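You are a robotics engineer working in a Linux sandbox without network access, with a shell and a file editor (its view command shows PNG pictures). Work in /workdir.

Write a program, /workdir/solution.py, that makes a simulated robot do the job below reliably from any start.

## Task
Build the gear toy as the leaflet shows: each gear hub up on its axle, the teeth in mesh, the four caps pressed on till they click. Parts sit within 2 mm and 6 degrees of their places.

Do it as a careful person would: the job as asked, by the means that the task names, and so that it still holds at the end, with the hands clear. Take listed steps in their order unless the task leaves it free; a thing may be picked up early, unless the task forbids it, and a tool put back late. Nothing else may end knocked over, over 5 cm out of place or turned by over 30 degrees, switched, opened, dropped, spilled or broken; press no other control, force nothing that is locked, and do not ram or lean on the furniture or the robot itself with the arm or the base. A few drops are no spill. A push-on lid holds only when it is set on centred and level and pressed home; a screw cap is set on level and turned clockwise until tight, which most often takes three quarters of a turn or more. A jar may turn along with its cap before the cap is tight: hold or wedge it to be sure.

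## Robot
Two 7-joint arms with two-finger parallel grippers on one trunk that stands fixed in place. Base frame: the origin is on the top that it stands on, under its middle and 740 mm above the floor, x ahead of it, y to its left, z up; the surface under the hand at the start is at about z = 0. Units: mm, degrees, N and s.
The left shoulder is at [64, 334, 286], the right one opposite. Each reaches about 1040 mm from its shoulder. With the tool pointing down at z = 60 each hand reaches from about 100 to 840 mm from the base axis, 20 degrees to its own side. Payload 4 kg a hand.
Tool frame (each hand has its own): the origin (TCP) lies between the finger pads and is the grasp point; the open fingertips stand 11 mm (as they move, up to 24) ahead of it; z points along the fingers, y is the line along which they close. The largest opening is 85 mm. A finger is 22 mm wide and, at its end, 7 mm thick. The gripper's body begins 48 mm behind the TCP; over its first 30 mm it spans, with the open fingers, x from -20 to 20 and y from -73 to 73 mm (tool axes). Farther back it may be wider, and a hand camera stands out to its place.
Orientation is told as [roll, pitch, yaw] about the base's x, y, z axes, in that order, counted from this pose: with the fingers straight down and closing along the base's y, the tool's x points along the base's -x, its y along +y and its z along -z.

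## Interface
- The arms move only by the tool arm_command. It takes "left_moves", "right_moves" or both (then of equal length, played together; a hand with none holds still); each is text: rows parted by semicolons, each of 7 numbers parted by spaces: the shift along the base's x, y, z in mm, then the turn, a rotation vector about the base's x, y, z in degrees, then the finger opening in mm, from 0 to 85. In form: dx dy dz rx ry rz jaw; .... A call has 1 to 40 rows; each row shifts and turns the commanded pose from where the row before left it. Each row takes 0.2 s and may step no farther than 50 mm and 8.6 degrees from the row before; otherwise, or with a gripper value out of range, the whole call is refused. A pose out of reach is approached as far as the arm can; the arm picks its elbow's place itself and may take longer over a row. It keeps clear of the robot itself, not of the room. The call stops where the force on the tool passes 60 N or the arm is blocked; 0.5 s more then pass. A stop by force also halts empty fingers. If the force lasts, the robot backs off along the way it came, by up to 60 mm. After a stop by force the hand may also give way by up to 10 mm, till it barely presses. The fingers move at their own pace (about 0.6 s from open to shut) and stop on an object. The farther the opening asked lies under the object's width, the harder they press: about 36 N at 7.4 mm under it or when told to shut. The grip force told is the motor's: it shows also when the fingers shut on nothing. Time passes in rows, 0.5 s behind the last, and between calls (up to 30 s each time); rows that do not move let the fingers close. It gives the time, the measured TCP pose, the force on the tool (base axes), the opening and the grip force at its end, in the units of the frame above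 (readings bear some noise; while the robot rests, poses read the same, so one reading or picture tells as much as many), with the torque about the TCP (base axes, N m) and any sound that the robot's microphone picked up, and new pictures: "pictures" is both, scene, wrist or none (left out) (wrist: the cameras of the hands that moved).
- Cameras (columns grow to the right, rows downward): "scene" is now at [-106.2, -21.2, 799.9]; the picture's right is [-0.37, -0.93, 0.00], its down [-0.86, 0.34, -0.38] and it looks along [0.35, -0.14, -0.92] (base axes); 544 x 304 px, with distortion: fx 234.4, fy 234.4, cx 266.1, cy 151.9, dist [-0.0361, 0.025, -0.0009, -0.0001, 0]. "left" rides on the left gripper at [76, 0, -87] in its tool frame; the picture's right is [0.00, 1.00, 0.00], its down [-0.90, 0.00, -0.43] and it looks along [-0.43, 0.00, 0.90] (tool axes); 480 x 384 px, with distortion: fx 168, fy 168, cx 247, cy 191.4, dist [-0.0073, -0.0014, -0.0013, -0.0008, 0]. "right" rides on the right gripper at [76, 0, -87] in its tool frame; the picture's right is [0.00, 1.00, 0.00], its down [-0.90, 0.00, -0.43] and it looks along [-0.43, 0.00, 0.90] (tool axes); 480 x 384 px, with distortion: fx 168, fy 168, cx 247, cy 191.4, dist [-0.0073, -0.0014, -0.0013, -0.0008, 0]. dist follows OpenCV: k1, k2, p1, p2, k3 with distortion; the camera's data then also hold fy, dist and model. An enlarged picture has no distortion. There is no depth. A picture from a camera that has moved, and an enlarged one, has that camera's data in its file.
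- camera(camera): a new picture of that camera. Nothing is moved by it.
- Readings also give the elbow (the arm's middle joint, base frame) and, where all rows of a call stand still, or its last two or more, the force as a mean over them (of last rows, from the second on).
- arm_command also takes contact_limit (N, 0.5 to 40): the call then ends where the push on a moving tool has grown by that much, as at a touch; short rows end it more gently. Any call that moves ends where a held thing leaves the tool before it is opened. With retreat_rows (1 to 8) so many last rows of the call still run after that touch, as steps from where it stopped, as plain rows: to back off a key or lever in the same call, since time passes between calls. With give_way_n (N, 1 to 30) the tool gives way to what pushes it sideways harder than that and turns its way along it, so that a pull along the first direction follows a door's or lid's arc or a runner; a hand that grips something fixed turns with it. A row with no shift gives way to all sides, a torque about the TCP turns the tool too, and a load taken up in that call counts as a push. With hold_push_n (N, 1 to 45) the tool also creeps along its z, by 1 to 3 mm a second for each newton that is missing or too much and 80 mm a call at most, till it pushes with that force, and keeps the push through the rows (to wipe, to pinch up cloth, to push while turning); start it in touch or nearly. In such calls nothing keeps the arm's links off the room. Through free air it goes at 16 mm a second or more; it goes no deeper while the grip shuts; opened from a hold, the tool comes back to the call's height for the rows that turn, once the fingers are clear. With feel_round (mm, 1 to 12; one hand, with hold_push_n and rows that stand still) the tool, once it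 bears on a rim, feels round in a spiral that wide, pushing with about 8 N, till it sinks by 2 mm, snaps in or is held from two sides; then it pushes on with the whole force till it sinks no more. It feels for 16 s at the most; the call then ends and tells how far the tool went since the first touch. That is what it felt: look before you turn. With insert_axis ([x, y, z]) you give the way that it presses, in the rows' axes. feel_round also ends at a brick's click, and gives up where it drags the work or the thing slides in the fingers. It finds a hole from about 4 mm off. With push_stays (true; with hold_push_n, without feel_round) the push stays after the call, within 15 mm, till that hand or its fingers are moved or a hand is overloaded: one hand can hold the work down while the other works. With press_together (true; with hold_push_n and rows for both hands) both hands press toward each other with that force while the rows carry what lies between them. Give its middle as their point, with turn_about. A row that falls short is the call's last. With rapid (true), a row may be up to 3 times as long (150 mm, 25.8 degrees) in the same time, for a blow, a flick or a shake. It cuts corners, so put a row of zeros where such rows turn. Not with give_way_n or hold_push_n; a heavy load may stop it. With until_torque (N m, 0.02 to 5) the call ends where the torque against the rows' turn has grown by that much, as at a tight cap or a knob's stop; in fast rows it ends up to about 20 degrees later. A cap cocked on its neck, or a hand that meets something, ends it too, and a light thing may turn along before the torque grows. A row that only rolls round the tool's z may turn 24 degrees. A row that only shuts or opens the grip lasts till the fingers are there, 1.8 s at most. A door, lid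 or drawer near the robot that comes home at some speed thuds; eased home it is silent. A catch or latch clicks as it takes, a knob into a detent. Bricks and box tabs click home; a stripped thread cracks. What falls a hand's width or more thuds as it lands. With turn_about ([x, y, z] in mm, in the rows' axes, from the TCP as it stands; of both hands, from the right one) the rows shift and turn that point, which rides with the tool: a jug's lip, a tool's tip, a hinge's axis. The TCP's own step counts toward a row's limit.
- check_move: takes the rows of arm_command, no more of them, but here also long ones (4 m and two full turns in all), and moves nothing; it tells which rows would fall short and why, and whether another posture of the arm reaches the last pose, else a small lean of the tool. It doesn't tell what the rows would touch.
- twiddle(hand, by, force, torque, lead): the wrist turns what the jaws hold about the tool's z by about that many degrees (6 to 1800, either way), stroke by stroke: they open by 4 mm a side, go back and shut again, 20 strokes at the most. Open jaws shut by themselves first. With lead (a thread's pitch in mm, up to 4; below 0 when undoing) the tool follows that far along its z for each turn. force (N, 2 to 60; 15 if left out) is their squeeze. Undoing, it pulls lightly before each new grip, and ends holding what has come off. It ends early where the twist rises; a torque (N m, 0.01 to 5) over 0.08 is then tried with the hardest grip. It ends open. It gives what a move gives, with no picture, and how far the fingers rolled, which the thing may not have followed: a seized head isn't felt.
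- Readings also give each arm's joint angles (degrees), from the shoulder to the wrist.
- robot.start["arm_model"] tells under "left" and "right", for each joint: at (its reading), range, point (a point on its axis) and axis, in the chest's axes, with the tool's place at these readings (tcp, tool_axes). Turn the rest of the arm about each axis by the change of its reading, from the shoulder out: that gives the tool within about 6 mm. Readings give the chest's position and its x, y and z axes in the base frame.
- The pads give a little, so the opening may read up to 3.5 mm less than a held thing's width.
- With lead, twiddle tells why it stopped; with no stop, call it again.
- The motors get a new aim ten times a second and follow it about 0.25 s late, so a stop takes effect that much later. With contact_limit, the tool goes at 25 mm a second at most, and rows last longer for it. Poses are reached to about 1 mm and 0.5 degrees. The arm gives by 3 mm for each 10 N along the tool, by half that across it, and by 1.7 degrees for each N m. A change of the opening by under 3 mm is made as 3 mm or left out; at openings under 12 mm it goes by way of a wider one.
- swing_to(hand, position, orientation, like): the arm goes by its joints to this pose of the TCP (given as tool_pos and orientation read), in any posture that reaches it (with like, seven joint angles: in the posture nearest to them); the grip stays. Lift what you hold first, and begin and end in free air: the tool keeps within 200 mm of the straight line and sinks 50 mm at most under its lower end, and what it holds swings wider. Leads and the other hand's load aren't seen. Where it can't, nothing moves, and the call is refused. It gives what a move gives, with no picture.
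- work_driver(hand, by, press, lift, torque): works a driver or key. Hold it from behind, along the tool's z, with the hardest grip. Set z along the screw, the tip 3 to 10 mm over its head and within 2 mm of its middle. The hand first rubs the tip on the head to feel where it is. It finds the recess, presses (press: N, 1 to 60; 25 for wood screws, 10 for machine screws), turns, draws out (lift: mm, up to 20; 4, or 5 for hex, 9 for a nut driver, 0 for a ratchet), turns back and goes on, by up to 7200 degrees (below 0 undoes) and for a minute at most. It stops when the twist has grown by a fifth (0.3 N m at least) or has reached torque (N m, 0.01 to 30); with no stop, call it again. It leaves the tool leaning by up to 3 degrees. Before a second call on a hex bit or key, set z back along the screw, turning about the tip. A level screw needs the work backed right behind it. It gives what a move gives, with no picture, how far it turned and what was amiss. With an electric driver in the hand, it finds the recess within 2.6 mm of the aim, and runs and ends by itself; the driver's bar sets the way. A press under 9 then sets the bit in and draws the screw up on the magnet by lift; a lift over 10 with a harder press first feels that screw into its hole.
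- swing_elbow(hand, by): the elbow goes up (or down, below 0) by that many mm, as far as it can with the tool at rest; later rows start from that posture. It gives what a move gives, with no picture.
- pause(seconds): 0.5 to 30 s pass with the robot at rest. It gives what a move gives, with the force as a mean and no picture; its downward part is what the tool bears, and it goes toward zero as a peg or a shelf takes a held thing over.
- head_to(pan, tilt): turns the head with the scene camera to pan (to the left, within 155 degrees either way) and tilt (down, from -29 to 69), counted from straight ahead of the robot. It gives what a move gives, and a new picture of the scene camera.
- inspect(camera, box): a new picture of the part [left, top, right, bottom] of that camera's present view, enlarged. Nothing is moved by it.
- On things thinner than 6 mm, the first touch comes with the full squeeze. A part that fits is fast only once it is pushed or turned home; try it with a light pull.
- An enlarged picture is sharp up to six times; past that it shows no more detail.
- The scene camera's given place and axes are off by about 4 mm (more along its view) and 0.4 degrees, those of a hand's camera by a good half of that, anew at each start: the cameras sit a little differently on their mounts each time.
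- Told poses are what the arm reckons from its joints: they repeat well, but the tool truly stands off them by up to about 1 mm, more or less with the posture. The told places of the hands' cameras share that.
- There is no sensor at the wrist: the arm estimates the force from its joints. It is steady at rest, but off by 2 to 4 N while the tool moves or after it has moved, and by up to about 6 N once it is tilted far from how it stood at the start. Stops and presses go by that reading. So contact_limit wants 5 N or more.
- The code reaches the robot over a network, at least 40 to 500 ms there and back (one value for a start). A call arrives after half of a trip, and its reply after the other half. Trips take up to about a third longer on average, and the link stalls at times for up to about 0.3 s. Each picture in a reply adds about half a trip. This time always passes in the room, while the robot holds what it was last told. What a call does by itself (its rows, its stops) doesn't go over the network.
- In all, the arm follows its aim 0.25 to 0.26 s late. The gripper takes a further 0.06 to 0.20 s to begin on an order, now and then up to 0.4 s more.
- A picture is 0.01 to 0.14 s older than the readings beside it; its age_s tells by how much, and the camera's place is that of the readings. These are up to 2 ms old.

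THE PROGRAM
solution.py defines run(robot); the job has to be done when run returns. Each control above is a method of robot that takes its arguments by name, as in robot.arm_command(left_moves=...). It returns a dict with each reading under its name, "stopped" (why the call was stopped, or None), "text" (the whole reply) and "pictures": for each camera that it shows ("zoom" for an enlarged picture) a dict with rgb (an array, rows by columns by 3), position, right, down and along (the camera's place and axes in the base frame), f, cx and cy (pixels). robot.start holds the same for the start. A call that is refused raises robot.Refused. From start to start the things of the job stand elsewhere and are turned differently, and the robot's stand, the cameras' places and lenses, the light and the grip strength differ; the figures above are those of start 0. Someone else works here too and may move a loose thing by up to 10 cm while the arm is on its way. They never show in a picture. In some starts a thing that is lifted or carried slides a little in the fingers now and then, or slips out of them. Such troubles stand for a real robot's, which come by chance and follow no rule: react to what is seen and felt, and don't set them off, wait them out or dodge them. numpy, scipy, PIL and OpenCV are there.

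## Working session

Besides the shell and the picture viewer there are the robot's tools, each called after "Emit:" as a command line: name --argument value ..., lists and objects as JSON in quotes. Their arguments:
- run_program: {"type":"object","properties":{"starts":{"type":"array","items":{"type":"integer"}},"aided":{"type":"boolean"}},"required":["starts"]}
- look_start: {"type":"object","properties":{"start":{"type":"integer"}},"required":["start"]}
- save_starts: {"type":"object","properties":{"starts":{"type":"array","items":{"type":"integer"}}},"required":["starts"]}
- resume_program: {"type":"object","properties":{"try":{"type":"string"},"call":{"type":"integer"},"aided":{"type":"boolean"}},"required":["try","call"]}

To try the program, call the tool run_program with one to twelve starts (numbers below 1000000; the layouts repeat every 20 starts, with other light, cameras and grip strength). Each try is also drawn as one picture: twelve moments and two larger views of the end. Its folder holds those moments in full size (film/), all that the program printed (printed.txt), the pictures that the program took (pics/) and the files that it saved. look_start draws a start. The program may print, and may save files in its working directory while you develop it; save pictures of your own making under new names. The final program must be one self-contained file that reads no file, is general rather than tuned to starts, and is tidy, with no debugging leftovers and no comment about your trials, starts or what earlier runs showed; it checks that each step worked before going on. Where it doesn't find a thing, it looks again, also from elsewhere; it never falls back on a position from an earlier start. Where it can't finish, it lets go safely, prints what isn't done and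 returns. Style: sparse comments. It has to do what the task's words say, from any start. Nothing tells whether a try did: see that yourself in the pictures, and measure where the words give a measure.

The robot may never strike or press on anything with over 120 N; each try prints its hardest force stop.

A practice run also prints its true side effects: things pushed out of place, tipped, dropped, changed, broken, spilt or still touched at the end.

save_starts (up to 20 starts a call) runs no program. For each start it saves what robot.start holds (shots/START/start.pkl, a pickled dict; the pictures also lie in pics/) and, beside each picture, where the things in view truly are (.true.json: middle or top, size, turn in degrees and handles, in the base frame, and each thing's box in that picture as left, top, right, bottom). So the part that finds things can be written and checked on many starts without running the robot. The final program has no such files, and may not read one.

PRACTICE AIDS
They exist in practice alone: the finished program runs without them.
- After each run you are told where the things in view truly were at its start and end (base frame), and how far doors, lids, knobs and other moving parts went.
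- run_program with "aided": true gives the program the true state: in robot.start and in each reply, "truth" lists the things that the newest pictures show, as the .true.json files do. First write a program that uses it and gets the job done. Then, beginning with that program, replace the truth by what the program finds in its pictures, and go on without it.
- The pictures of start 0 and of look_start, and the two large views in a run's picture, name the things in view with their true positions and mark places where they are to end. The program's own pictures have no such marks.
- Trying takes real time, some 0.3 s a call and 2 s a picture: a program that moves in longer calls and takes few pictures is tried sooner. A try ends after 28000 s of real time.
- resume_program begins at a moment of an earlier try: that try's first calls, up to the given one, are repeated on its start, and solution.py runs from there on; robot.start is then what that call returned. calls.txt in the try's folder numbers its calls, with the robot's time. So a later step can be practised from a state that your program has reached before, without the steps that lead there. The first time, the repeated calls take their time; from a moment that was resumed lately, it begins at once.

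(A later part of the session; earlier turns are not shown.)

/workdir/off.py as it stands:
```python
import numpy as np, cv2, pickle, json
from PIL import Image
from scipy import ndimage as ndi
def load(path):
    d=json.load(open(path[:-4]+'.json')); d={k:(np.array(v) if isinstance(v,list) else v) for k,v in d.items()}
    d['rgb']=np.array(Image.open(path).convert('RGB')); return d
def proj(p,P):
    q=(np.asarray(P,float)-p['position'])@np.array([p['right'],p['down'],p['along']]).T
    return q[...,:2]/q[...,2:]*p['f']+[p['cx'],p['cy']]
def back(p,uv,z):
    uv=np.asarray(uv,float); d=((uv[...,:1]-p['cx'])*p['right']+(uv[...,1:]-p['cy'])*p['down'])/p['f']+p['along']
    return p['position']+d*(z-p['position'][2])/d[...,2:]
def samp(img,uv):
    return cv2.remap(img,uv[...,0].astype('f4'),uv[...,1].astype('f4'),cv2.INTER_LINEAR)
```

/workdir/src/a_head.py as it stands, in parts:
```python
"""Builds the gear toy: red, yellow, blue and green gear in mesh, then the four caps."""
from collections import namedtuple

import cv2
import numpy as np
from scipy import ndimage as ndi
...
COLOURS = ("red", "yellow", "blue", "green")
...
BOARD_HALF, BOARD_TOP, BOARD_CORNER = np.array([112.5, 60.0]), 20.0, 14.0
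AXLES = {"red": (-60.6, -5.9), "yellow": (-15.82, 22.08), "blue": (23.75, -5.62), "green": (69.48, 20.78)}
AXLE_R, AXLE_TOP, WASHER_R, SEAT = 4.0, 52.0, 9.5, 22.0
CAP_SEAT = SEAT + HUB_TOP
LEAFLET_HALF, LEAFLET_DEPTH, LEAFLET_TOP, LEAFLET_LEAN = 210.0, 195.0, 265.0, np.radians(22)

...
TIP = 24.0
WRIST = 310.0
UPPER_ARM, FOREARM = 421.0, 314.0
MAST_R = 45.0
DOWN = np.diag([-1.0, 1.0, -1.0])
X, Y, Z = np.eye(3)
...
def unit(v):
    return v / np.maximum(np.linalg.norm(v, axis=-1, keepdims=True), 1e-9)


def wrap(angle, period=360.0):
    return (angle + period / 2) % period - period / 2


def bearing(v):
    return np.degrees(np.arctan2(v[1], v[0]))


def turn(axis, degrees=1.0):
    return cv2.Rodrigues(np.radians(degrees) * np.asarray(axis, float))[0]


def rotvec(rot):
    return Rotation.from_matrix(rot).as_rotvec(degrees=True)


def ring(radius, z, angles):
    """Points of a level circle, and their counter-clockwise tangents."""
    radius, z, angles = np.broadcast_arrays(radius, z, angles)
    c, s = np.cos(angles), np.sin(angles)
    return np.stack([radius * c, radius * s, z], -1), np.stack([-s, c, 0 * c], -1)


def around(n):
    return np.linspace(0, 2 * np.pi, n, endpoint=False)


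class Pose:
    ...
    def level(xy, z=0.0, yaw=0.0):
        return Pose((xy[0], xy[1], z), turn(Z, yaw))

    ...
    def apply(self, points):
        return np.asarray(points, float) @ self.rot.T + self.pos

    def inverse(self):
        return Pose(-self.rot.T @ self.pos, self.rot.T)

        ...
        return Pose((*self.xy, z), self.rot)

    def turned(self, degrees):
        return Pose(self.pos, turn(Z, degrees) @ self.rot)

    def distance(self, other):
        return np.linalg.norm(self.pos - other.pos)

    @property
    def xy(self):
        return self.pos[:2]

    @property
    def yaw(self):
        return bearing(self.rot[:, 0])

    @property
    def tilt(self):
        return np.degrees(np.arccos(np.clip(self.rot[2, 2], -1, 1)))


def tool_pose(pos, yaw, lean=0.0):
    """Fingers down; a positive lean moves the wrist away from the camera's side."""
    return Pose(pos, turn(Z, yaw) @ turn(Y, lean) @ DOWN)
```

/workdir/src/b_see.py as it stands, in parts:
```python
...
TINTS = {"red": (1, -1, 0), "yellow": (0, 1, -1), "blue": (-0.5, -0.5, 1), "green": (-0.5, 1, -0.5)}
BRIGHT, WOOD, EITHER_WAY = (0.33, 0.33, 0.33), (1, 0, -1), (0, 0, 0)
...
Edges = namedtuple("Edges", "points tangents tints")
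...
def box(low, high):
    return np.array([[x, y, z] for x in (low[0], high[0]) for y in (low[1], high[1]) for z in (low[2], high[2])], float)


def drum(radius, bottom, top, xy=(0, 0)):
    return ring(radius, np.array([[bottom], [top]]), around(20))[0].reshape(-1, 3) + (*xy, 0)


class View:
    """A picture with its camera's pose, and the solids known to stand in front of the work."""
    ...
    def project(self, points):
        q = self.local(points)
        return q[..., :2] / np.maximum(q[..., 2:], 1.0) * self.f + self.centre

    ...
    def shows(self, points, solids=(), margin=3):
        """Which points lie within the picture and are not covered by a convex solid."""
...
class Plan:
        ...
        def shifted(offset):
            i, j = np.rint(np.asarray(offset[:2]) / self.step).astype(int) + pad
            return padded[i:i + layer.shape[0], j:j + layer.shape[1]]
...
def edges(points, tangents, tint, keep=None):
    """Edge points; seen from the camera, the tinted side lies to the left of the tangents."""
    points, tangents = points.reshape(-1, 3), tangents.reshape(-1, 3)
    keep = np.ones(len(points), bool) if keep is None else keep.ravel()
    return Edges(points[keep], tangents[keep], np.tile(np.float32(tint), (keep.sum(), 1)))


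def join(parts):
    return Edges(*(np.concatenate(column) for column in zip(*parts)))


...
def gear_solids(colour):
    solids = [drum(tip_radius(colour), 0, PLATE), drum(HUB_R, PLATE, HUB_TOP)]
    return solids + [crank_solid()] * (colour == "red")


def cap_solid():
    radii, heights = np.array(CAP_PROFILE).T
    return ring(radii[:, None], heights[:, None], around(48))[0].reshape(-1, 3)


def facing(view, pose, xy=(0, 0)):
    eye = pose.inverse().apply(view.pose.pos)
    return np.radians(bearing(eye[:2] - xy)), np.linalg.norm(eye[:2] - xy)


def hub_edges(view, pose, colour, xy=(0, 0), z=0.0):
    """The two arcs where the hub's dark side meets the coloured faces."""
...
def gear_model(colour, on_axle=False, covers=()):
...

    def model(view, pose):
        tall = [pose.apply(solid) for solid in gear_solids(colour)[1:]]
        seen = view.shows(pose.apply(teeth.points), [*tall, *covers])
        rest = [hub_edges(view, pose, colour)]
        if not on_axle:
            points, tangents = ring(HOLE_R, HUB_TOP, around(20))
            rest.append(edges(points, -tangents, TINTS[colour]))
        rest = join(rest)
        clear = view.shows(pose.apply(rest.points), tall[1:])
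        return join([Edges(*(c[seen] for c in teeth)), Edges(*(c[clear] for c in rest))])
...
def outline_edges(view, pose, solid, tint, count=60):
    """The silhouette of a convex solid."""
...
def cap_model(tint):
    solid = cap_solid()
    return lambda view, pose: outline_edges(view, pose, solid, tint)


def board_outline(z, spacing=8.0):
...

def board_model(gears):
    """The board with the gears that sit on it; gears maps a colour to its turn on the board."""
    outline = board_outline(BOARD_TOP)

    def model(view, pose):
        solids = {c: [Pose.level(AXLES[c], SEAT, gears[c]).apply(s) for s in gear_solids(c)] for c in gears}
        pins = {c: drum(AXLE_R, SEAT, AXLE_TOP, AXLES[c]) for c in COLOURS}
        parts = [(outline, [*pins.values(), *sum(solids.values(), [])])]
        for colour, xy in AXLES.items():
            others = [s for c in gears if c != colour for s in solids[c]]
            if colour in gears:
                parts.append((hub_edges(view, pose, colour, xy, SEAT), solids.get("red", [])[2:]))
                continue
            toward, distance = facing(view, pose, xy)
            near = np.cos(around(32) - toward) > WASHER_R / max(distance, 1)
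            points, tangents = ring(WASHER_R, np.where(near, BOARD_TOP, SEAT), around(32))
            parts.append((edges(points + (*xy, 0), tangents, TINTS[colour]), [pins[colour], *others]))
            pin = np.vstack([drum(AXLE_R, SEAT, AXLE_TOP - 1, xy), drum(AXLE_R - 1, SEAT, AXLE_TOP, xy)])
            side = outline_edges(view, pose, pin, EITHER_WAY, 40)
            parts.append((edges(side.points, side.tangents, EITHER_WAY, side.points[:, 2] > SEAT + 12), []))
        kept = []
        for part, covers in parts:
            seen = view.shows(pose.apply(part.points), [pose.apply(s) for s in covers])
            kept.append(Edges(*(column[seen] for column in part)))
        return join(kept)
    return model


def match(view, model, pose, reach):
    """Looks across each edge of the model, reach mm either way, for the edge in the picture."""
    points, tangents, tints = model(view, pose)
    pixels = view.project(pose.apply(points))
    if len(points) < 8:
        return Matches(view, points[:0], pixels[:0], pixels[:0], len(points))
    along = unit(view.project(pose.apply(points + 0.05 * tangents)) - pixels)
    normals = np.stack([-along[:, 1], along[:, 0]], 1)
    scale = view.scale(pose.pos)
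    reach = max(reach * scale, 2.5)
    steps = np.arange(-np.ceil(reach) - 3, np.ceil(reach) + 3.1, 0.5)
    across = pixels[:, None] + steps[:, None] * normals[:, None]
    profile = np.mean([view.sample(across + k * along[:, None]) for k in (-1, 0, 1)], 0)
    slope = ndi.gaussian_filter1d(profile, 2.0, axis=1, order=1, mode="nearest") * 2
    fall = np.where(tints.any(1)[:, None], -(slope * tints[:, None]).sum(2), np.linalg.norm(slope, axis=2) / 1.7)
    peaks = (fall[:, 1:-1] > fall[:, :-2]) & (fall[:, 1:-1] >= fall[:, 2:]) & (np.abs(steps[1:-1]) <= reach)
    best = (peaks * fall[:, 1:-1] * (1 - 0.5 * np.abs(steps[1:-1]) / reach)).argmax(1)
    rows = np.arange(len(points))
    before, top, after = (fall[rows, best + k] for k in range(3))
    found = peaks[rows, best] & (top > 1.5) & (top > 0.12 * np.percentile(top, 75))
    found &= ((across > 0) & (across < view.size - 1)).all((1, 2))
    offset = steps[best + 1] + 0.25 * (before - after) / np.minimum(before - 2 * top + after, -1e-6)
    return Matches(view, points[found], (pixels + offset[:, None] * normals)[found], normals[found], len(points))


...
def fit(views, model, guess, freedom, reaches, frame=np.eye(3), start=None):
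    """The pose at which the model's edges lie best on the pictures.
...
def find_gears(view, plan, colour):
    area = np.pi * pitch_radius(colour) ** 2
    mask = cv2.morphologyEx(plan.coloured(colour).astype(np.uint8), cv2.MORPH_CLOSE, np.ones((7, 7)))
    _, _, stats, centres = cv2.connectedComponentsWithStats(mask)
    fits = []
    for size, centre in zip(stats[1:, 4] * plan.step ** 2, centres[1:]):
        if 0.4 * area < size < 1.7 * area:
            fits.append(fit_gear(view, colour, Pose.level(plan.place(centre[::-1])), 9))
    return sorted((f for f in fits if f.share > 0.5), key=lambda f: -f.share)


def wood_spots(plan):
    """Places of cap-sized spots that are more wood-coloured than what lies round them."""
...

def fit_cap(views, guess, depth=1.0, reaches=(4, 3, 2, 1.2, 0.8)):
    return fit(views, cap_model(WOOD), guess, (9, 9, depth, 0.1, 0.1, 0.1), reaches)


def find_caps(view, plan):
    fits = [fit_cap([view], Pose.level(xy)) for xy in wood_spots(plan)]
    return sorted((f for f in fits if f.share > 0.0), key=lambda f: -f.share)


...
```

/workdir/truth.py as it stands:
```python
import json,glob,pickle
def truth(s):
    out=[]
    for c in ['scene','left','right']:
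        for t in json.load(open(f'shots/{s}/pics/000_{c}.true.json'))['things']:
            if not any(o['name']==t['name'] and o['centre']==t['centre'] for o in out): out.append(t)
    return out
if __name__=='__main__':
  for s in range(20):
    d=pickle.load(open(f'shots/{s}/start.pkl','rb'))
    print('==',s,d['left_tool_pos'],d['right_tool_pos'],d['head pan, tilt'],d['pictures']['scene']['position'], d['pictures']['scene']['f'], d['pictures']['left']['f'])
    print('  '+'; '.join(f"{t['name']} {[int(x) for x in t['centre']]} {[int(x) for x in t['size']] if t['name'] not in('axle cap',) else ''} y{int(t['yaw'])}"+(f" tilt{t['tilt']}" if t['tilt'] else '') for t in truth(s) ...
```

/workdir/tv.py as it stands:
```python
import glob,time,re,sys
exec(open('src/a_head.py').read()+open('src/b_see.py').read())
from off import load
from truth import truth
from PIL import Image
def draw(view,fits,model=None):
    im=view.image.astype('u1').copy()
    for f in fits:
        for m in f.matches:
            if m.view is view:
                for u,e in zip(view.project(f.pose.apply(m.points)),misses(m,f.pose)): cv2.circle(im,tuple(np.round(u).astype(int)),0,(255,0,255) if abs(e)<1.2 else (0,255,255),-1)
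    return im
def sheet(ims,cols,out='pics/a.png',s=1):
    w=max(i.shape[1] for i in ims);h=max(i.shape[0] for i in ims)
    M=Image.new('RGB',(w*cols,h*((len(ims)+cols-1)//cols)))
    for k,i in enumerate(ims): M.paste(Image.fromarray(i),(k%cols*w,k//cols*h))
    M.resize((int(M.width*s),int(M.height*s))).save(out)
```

View /workdir/pics/a.png

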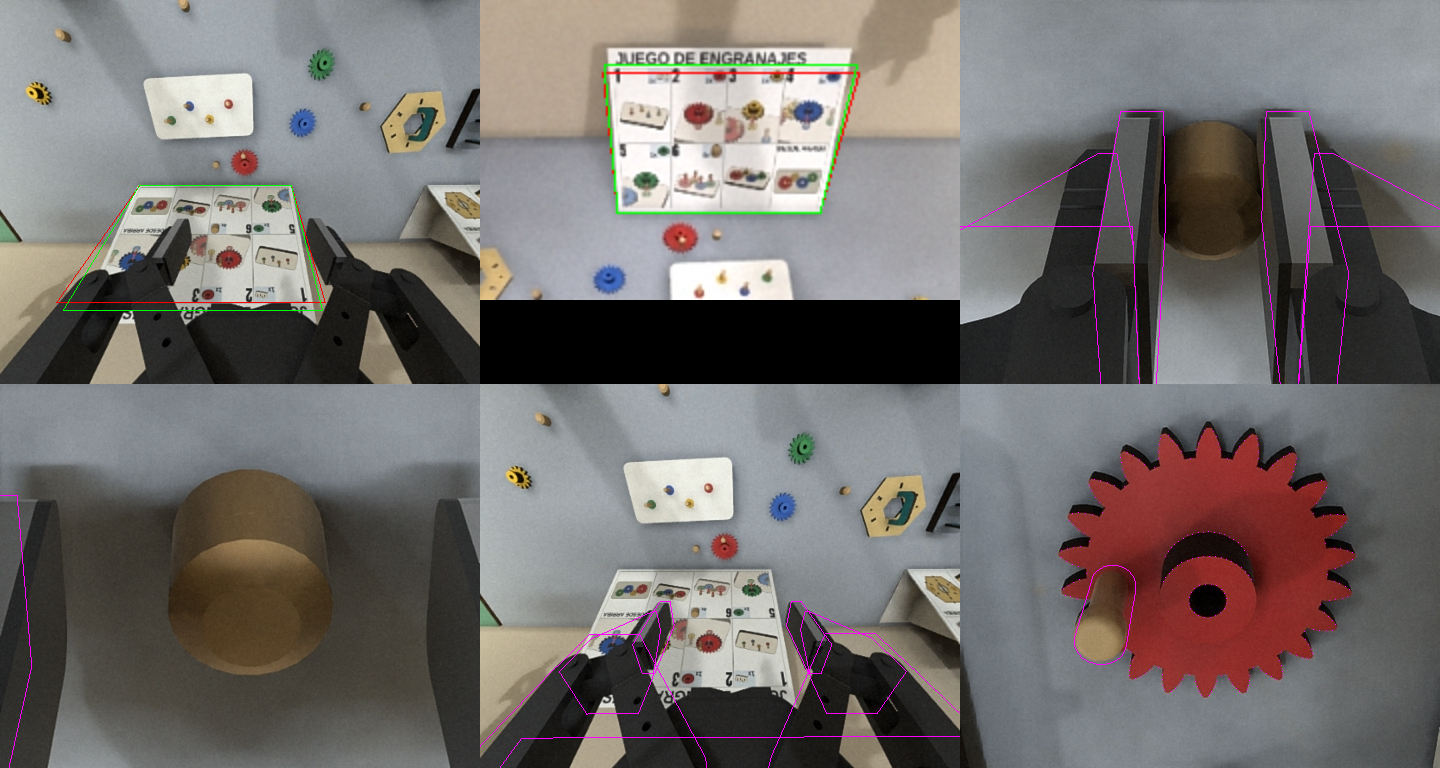

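```bash
cd /workdir && cp -r src src_old && python3 - <<'E'
import re
a=open('src/a_head.py').read()
a=a.replace('from collections import namedtuple\n','from collections import namedtuple\nfrom functools import cache\nfrom itertools import permutations\n')
a=a.replace('np.radians(22)','np.radians(28)')
a=a.replace('MAST_R = 45.0\n','MAST_R, FOOT_R = 35.0, 52.0\n')
a=a.replace('''    @property
    def yaw(self):''','''    @property
    def z(self):
        return self.pos[2]

    @property
    def yaw(self):''')
open('src/a_head.py','w').write(a)
b=open('src/b_see.py').read()
old=b[b.index('def board_model(gears)'):b.index('def match(')]
new='''def axle_pose(colour, z=SEAT, yaw=0.0):
    return Pose.level(AXLES[colour], z, yaw)


def board_model(gears, caps):
    """The board with what sits on it; gears maps a colour to its turn on the board."""
    outline = board_outline(BOARD_TOP)
    solids = {c: [drum(AXLE_R, SEAT, AXLE_TOP, AXLES[c])] for c in COLOURS}
    for colour, yaw in gears.items():
        solids[colour] += [axle_pose(colour, SEAT, yaw).apply(solid) for solid in gear_solids(colour)]
    for colour in caps:
        solids[colour].append(axle_pose(colour, CAP_SEAT).apply(cap_solid()))

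    def model(view, pose):
        parts = [(outline, sum(solids.values(), []))]
        for colour, xy in AXLES.items():
            covers = [solid for c in COLOURS if c != colour for solid in solids[c]]
            if colour in gears:
                covers += solids["red"][3:4] * (colour == "red")
                parts.append((hub_edges(view, pose, colour, xy, SEAT), covers))
            else:
                toward, distance = facing(view, pose, xy)
                near = np.cos(around(32) - toward) > WASHER_R / max(distance, 1)
                points, tangents = ring(WASHER_R, np.where(near, BOARD_TOP, SEAT), around(32))
                parts.append((edges(points + (*xy, 0), tangents, TINTS[colour]), covers + solids[colour]))
            if colour not in caps:
                pin = np.vstack([drum(AXLE_R, SEAT, AXLE_TOP - 1, xy), drum(AXLE_R - 1, SEAT, AXLE_TOP, xy)])
                side = outline_edges(view, pose, pin, EITHER_WAY, 60)
                lowest = CAP_SEAT + 4 if colour in gears else SEAT + 12
                parts.append((edges(side.points, side.tangents, EITHER_WAY, side.points[:, 2] > lowest), []))
        kept = []
        for part, covers in parts:
            seen = view.shows(pose.apply(part.points), [pose.apply(solid) for solid in covers])
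            kept.append(Edges(*(column[seen] for column in part)))
        return join(kept)
    return model


'''
b=b.replace(old,new)
b=b.replace('''    return lambda view, pose: outline_edges(view, pose, solid, tint)
''','''
    def model(view, pose):
        outline = outline_edges(view, pose, solid, tint)
        seen = view.shows(pose.apply(outline.points))
        return Edges(*(column[seen] for column in outline))
    return model
''')
b=b.replace('''def fit_cap(views, guess, depth=1.0, reaches=(4, 3, 2, 1.2, 0.8)):
    return fit(views, cap_model(WOOD), guess, (9, 9, depth, 0.1, 0.1, 0.1), reaches)
''','''def fit_cap(views, guess, depth=1.0, reaches=(4, 3, 2, 1.2, 0.8)):
    fits = [fit(views, cap_model(tint), guess, (9, 9, depth, 0.1, 0.1, 0.1), reaches) for tint in (WOOD, EITHER_WAY)]
    return fits[fits[1].share > fits[0].share + 0.1]
''')
b=b.replace("if f.share > 0.0)","if f.share > 0.5)").replace("if f.share > 0.5), key=lambda f: -f.share)\n\n\ndef wood","if f.share > 0.6), key=lambda f: -f.share)\n\n\ndef wood")
open('src/b_see.py','w').write(b)
E
cat > src/d_arm.py <<'E'
def fingertip(width):
    return np.interp(width, (25, 50, 85), (TIP, 20.8, 10.7))


def hand_solids(width):
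    """The convex pieces of the gripper that its camera sees, in the tool's frame."""
    tip, y = fingertip(width), width / 2
    finger = [box((-11, y, tip - 38), (11, y + 7, tip)), box((-8, y, tip - 38), (8, y + 15, tip - 5)),
              np.vstack([box((-15, y + 3, tip - 50), (15, y + 27, tip - 33)), box((-20, 6, -75), (20, 68, -62))])]
    return [box((-36, -42, -80), (36, 42, -62)), *finger, *(solid * (1, -1, 1) for solid in finger)]


@cache
def hand_spheres(width):
    """Rows of x, y, z and radius that fill the fingers, the body and the camera."""
    tip, y = fingertip(width), width / 2
    finger = [(x, y + thick, tip - up, 0) for x in np.linspace(-11, 11, 5) for thick in (0, 7) for up in (0, 9, 19, 30)]
    finger += [(0, y + 7, tip - up, 8) for up in (13, 21, 29)] + [(0, y + 13, tip - 45, 16), (0, y / 2 + 31, -66, 22)]
    body = [(0, 0, -back, 46) for back in (105, 145, 195, 250, WRIST)] + [(81, 0, -98, 28)]
    return np.vstack([finger, np.array(finger) * (1, -1, 1, 1), body])


def placed(pose, spheres):
    return np.c_[pose.apply(spheres[:, :3]), spheres[:, 3]]


class Camera:
    def __init__(self, robot, name, picture):
        self.robot, self.name = robot, name
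        self.whole = View(picture)
        self.error = Pose()

    def zoom(self, points, screens=(), moved=Pose()):
        """An enlarged picture of some points; moved is how the camera has gone since its first picture."""
        pixels = self.whole.project(moved.inverse().apply(points))
        low = np.clip(pixels.min(0), 0, self.whole.size - 24)
        high = np.clip(pixels.max(0), low + 24, self.whole.size)
        reply = self.robot.inspect(camera=self.name, box=[int(v) for v in (*low, *high)])
        return View(reply["pictures"]["zoom"], self.error, screens)


class Arm:
    def __init__(self, robot, side):
        self.robot, self.side = robot, side
        start = robot.start
        model = start["arm_model"][side]
        chest = Pose(start["chest position"], np.array(start["chest axes"]).T)
        self.points, self.axes = chest.apply(model["point"]), np.array(model["axis"]) @ chest.rot.T
        self.zero = np.array(model["at"])
        self.zero_pose = chest @ Pose(model["tcp"], np.array(model["tool_axes"]).T)
        self.shoulder = np.array([*self.points[0, :2], self.points[1, 2]])
        self.outward = np.sign(self.shoulder[1])
        self.roll_sign = np.sign(self.axes[6] @ self.zero_pose.rot[:, 2])
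        self.read(start)
        self.first_pose = self.aim = self.pose
        self.jaw = min(round(self.width), 85)
        self.camera = Camera(robot, side, start["pictures"][side])
        self.calibrated = False
        self.load = None

    def read(self, reply):
        rpy = Rotation.from_euler("xyz", reply[self.side + "_orientation"], degrees=True)
        self.pose = Pose(reply[self.side + "_tool_pos"], rpy.as_matrix() @ DOWN)
        self.force = np.array(reply[self.side + "_force"])
        self.width = reply[self.side + "_width"]
        self.joints = np.array(reply[self.side + "_joint angles"])
        self.stopped, self.text = reply["stopped"], reply["text"]

    def zoom(self, points, screens=()):
        screens = [*screens, *(self.pose.apply(solid) for solid in hand_solids(self.width))]
        return self.camera.zoom(points, screens, self.pose @ self.first_pose.inverse())

    def azimuth(self, pos):
        return bearing(pos[:2] - self.shoulder[:2])

    def upright(self, pos, roll):
        return tool_pose(pos, self.azimuth(np.asarray(pos)) + roll)

    def posture(self, pose):
        """Elbow, wrist and the last joint's roll (0 to 360) with the elbow straight up."""
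        wrist = pose.pos - WRIST * pose.rot[:, 2]
        span = np.linalg.norm(wrist - self.shoulder)
        along = (wrist - self.shoulder) / span
        foot = (span ** 2 + UPPER_ARM ** 2 - FOREARM ** 2) / (2 * span)
        elbow = self.shoulder + foot * along + np.sqrt(max(UPPER_ARM ** 2 - foot ** 2, 0)) * unit(Z - along[2] * along)
        hinge = unit(np.cross(wrist - elbow, pose.rot[:, 2]))
        return elbow, wrist, np.degrees(np.arctan2(hinge @ -pose.rot[:, 0], hinge @ pose.rot[:, 1])) % 360

    def roll(self, pose):
        return self.posture(pose)[2]

    def reaches(self, pose, spare=0.0):
        elbow, wrist, roll = self.posture(pose)
        bend = np.degrees(np.arccos(unit(wrist - elbow) @ pose.rot[:, 2]))
        return (250 + spare < np.linalg.norm(wrist - self.shoulder) < 722 - spare and 4 < bend < 112
                and abs(roll - 180) < 168 - 2 * spare)

    def spheres(self, pose, width):
        elbow, wrist, _ = self.posture(pose)
        forearm = np.linspace(np.r_[elbow, 45], np.r_[wrist, 45], 6)
        return np.vstack([placed(pose, hand_spheres(round(width))), forearm])

    def forward(self, joints):
        link, points, axes = Pose(), [], []
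        for point, axis, angle in zip(self.points, self.axes, joints - self.zero):
            points.append(link.apply(point))
            axes.append(link.rot @ axis)
            rot = turn(axis, angle)
            link = link @ Pose(point - rot @ point, rot)
        return link @ self.zero_pose, np.array(points), np.array(axes)

    def solve(self, pose):
        """Joint angles for a pose, with the elbow up."""
        elbow, wrist, roll = self.posture(pose)
        heading = self.azimuth(wrist)
        upper, fore, tool = np.array([elbow - self.shoulder, wrist - elbow, pose.rot[:, 2]]) @ turn(Z, heading)
        slopes = np.degrees(np.arctan2([upper[0], fore[0], tool[0]], [upper[2], fore[2], tool[2]])) % 360
        bend = np.degrees(np.arccos(unit(fore) @ tool))
        twist = np.degrees(np.arctan2(tool[1], np.cross(Y, unit(fore)) @ tool))
        signs = np.sign(self.axes[0, 2]), np.sign(self.axes[4] @ (self.points[5] - self.points[3]))
        joints = np.array([signs[0] * heading, wrap(slopes[0]), 0, (slopes[1] - slopes[0]) % 360,
                           signs[1] * twist, bend, self.roll_sign * (180 - roll)])
        free = [0, 1, 3, 4, 5, 6]
        for _ in range(8):
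            tool, points, axes = self.forward(joints)
            error = np.r_[(pose.pos - tool.pos) / 300, np.radians(rotvec(pose.rot @ tool.rot.T))]
            jac = np.hstack([np.cross(axes, tool.pos - points) / 300, axes]).T[:, free]
            joints[free] += np.degrees(np.linalg.solve(jac.T @ jac + 1e-3 * np.eye(6), jac.T @ error))
        return joints

    def command(self, rows, **options):
        text = ";".join(" ".join(f"{v:.3f}" for v in (*row, self.jaw)) for row in rows)
        self.read(self.robot.arm_command(**{self.side + "_moves": text}, **options))

    def move(self, *path, step=25.0, **options):
        """Goes along straight lines; False if the arm was stopped or fell short."""
        rows = []
        for last, pose in zip((self.aim, *path), path):
            shift, spin = pose.pos - last.pos, rotvec(pose.rot @ last.rot.T)
            count = int(max(np.linalg.norm(shift) / step, np.linalg.norm(spin) / 6)) + 1
            rows += [np.r_[shift, spin] / count] * count
        rows.append(np.zeros(6))
        for first in range(0, len(rows), 40):
            self.command(rows[first:first + 40], **options)
            if self.stopped or "out of reach" in self.text:
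                self.aim = self.pose
                return False
        self.aim = path[-1] if self.pose.distance(path[-1]) < 2.5 else self.pose
        return True

    def settle(self, goal, within=0.35):
        """Moves to a pose, then nudges the aim against the joints' friction."""
        arrived = self.move(goal)
        for _ in range(6):
            miss = goal.pos - self.pose.pos
            if not arrived or np.linalg.norm(miss[:2]) < within:
                break
            arrived = self.move(self.aim.shifted(0.7 * miss))
        return arrived

    def swing(self, pose):
        rpy = Rotation.from_matrix(pose.rot @ DOWN).as_euler("xyz", degrees=True)
        try:
            self.read(self.robot.swing_to(hand=self.side, position=pose.pos.tolist(), orientation=rpy.tolist(),
                                          like=self.solve(pose).tolist()))
        except self.robot.Refused:
            return False
        arrived = not self.stopped and self.pose.distance(pose) < 3
        self.aim = pose if arrived else self.pose
        return arrived

    def grip(self, opening):
        self.jaw = opening
        self.command([np.zeros(6)] * 2)


E
cat > t4.py <<'E'
exec(open('tv.py').read()); exec(open('src/d_arm.py').read())
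import pickle
class R: pass
for s in (0,3):
  r=R(); r.start=pickle.load(open(f'shots/{s}/start.pkl','rb'))
  for side in('left','right'):
    a=Arm(r,side); print(side,a.joints,a.solve(a.pose).round(1), a.roll(a.upright((400,0,100),100)))
    rng=np.random.default_rng(0); worst=0; n=0;t=time.time(); Q=[]
    for k in range(600):
        p=tool_pose((rng.uniform(50,600),rng.uniform(-450,450),rng.uniform(25,330)),rng.uniform(0,360),rng.choice([0,0,10,-20,30,-50]))
        if a.reaches(p):
            q=a.solve(p); f=a.forward(q)[0]; e=f.distance(p)+np.linalg.norm(rotvec(f.rot@p.rot.T)); n+=1; Q.append(q)
            if e>1: print('bad',round(e,1),q.round(),p.pos.round(),p.tilt)
    print(n,(time.time()-t)/n,np.min(Q,0).round(),np.max(Q,0).round())
qa,qb=a.solve(a.upright((330,-330,100),180)),a.solve(a.upright((500,130,100),90))
print([a.forward(qa+t*(qb-qa))[0].pos.round() for t in np.linspace(0,1,6)])
E
python3 t4.py
```

```text
left [ 48.1  21.1   1.7  74.3  -0.6  84.7 133.6] [ 47.   21.1   0.   74.2  -0.   84.7 133. ] 99.99999999999999
395 0.004126055632965474 [-103.  -39.    0.   23. -177.    9. -168.] [174.  72.   0. 143. 156. 111. 166.]
right [   5.7   26.    41.3   90.   -17.8   70.8 -141.3] [ -21.9   22.8    0.    88.9    0.    68.2 -158.1] 100.0
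414 0.004066108505507022 [-104.  -43.    0.   24. -179.    5. -167.] [151.  83.   0. 144. 157. 109. 168.]
left [ -4.   18.7 -37.6  93.6  12.   71.7 144.1] [2.380e+01 1.480e+01 0.000e+00 9.460e+01 1.000e-01 7.060e+01 1.561e+02] 100.0
395 0.00413633358629444 [-103.  -39.    0.   23. -177.    9. -168.] [174.  72.   0. 143. 156. 111. 166.]
right [-35.7  34.7 -64.4  86.5  31.6  78.8 149. ] [2.400e+00 2.090e+01 0.000e+00 8.800e+01 1.000e-01 7.110e+01 1.776e+02] 99.99999999999999
414 0.0036175147346828294 [-104.  -43.    0.   24. -179.    5. -167.] [151.  83.   0. 144. 157. 109. 168.]
[array([ 330., -330.,  100.]), array([ 415., -272.,  103.]), array([ 480., -190.,  105.]), array([518., -89., 105.]), array([525.,  20., 104.]), array([500., 130., 100.])]
```

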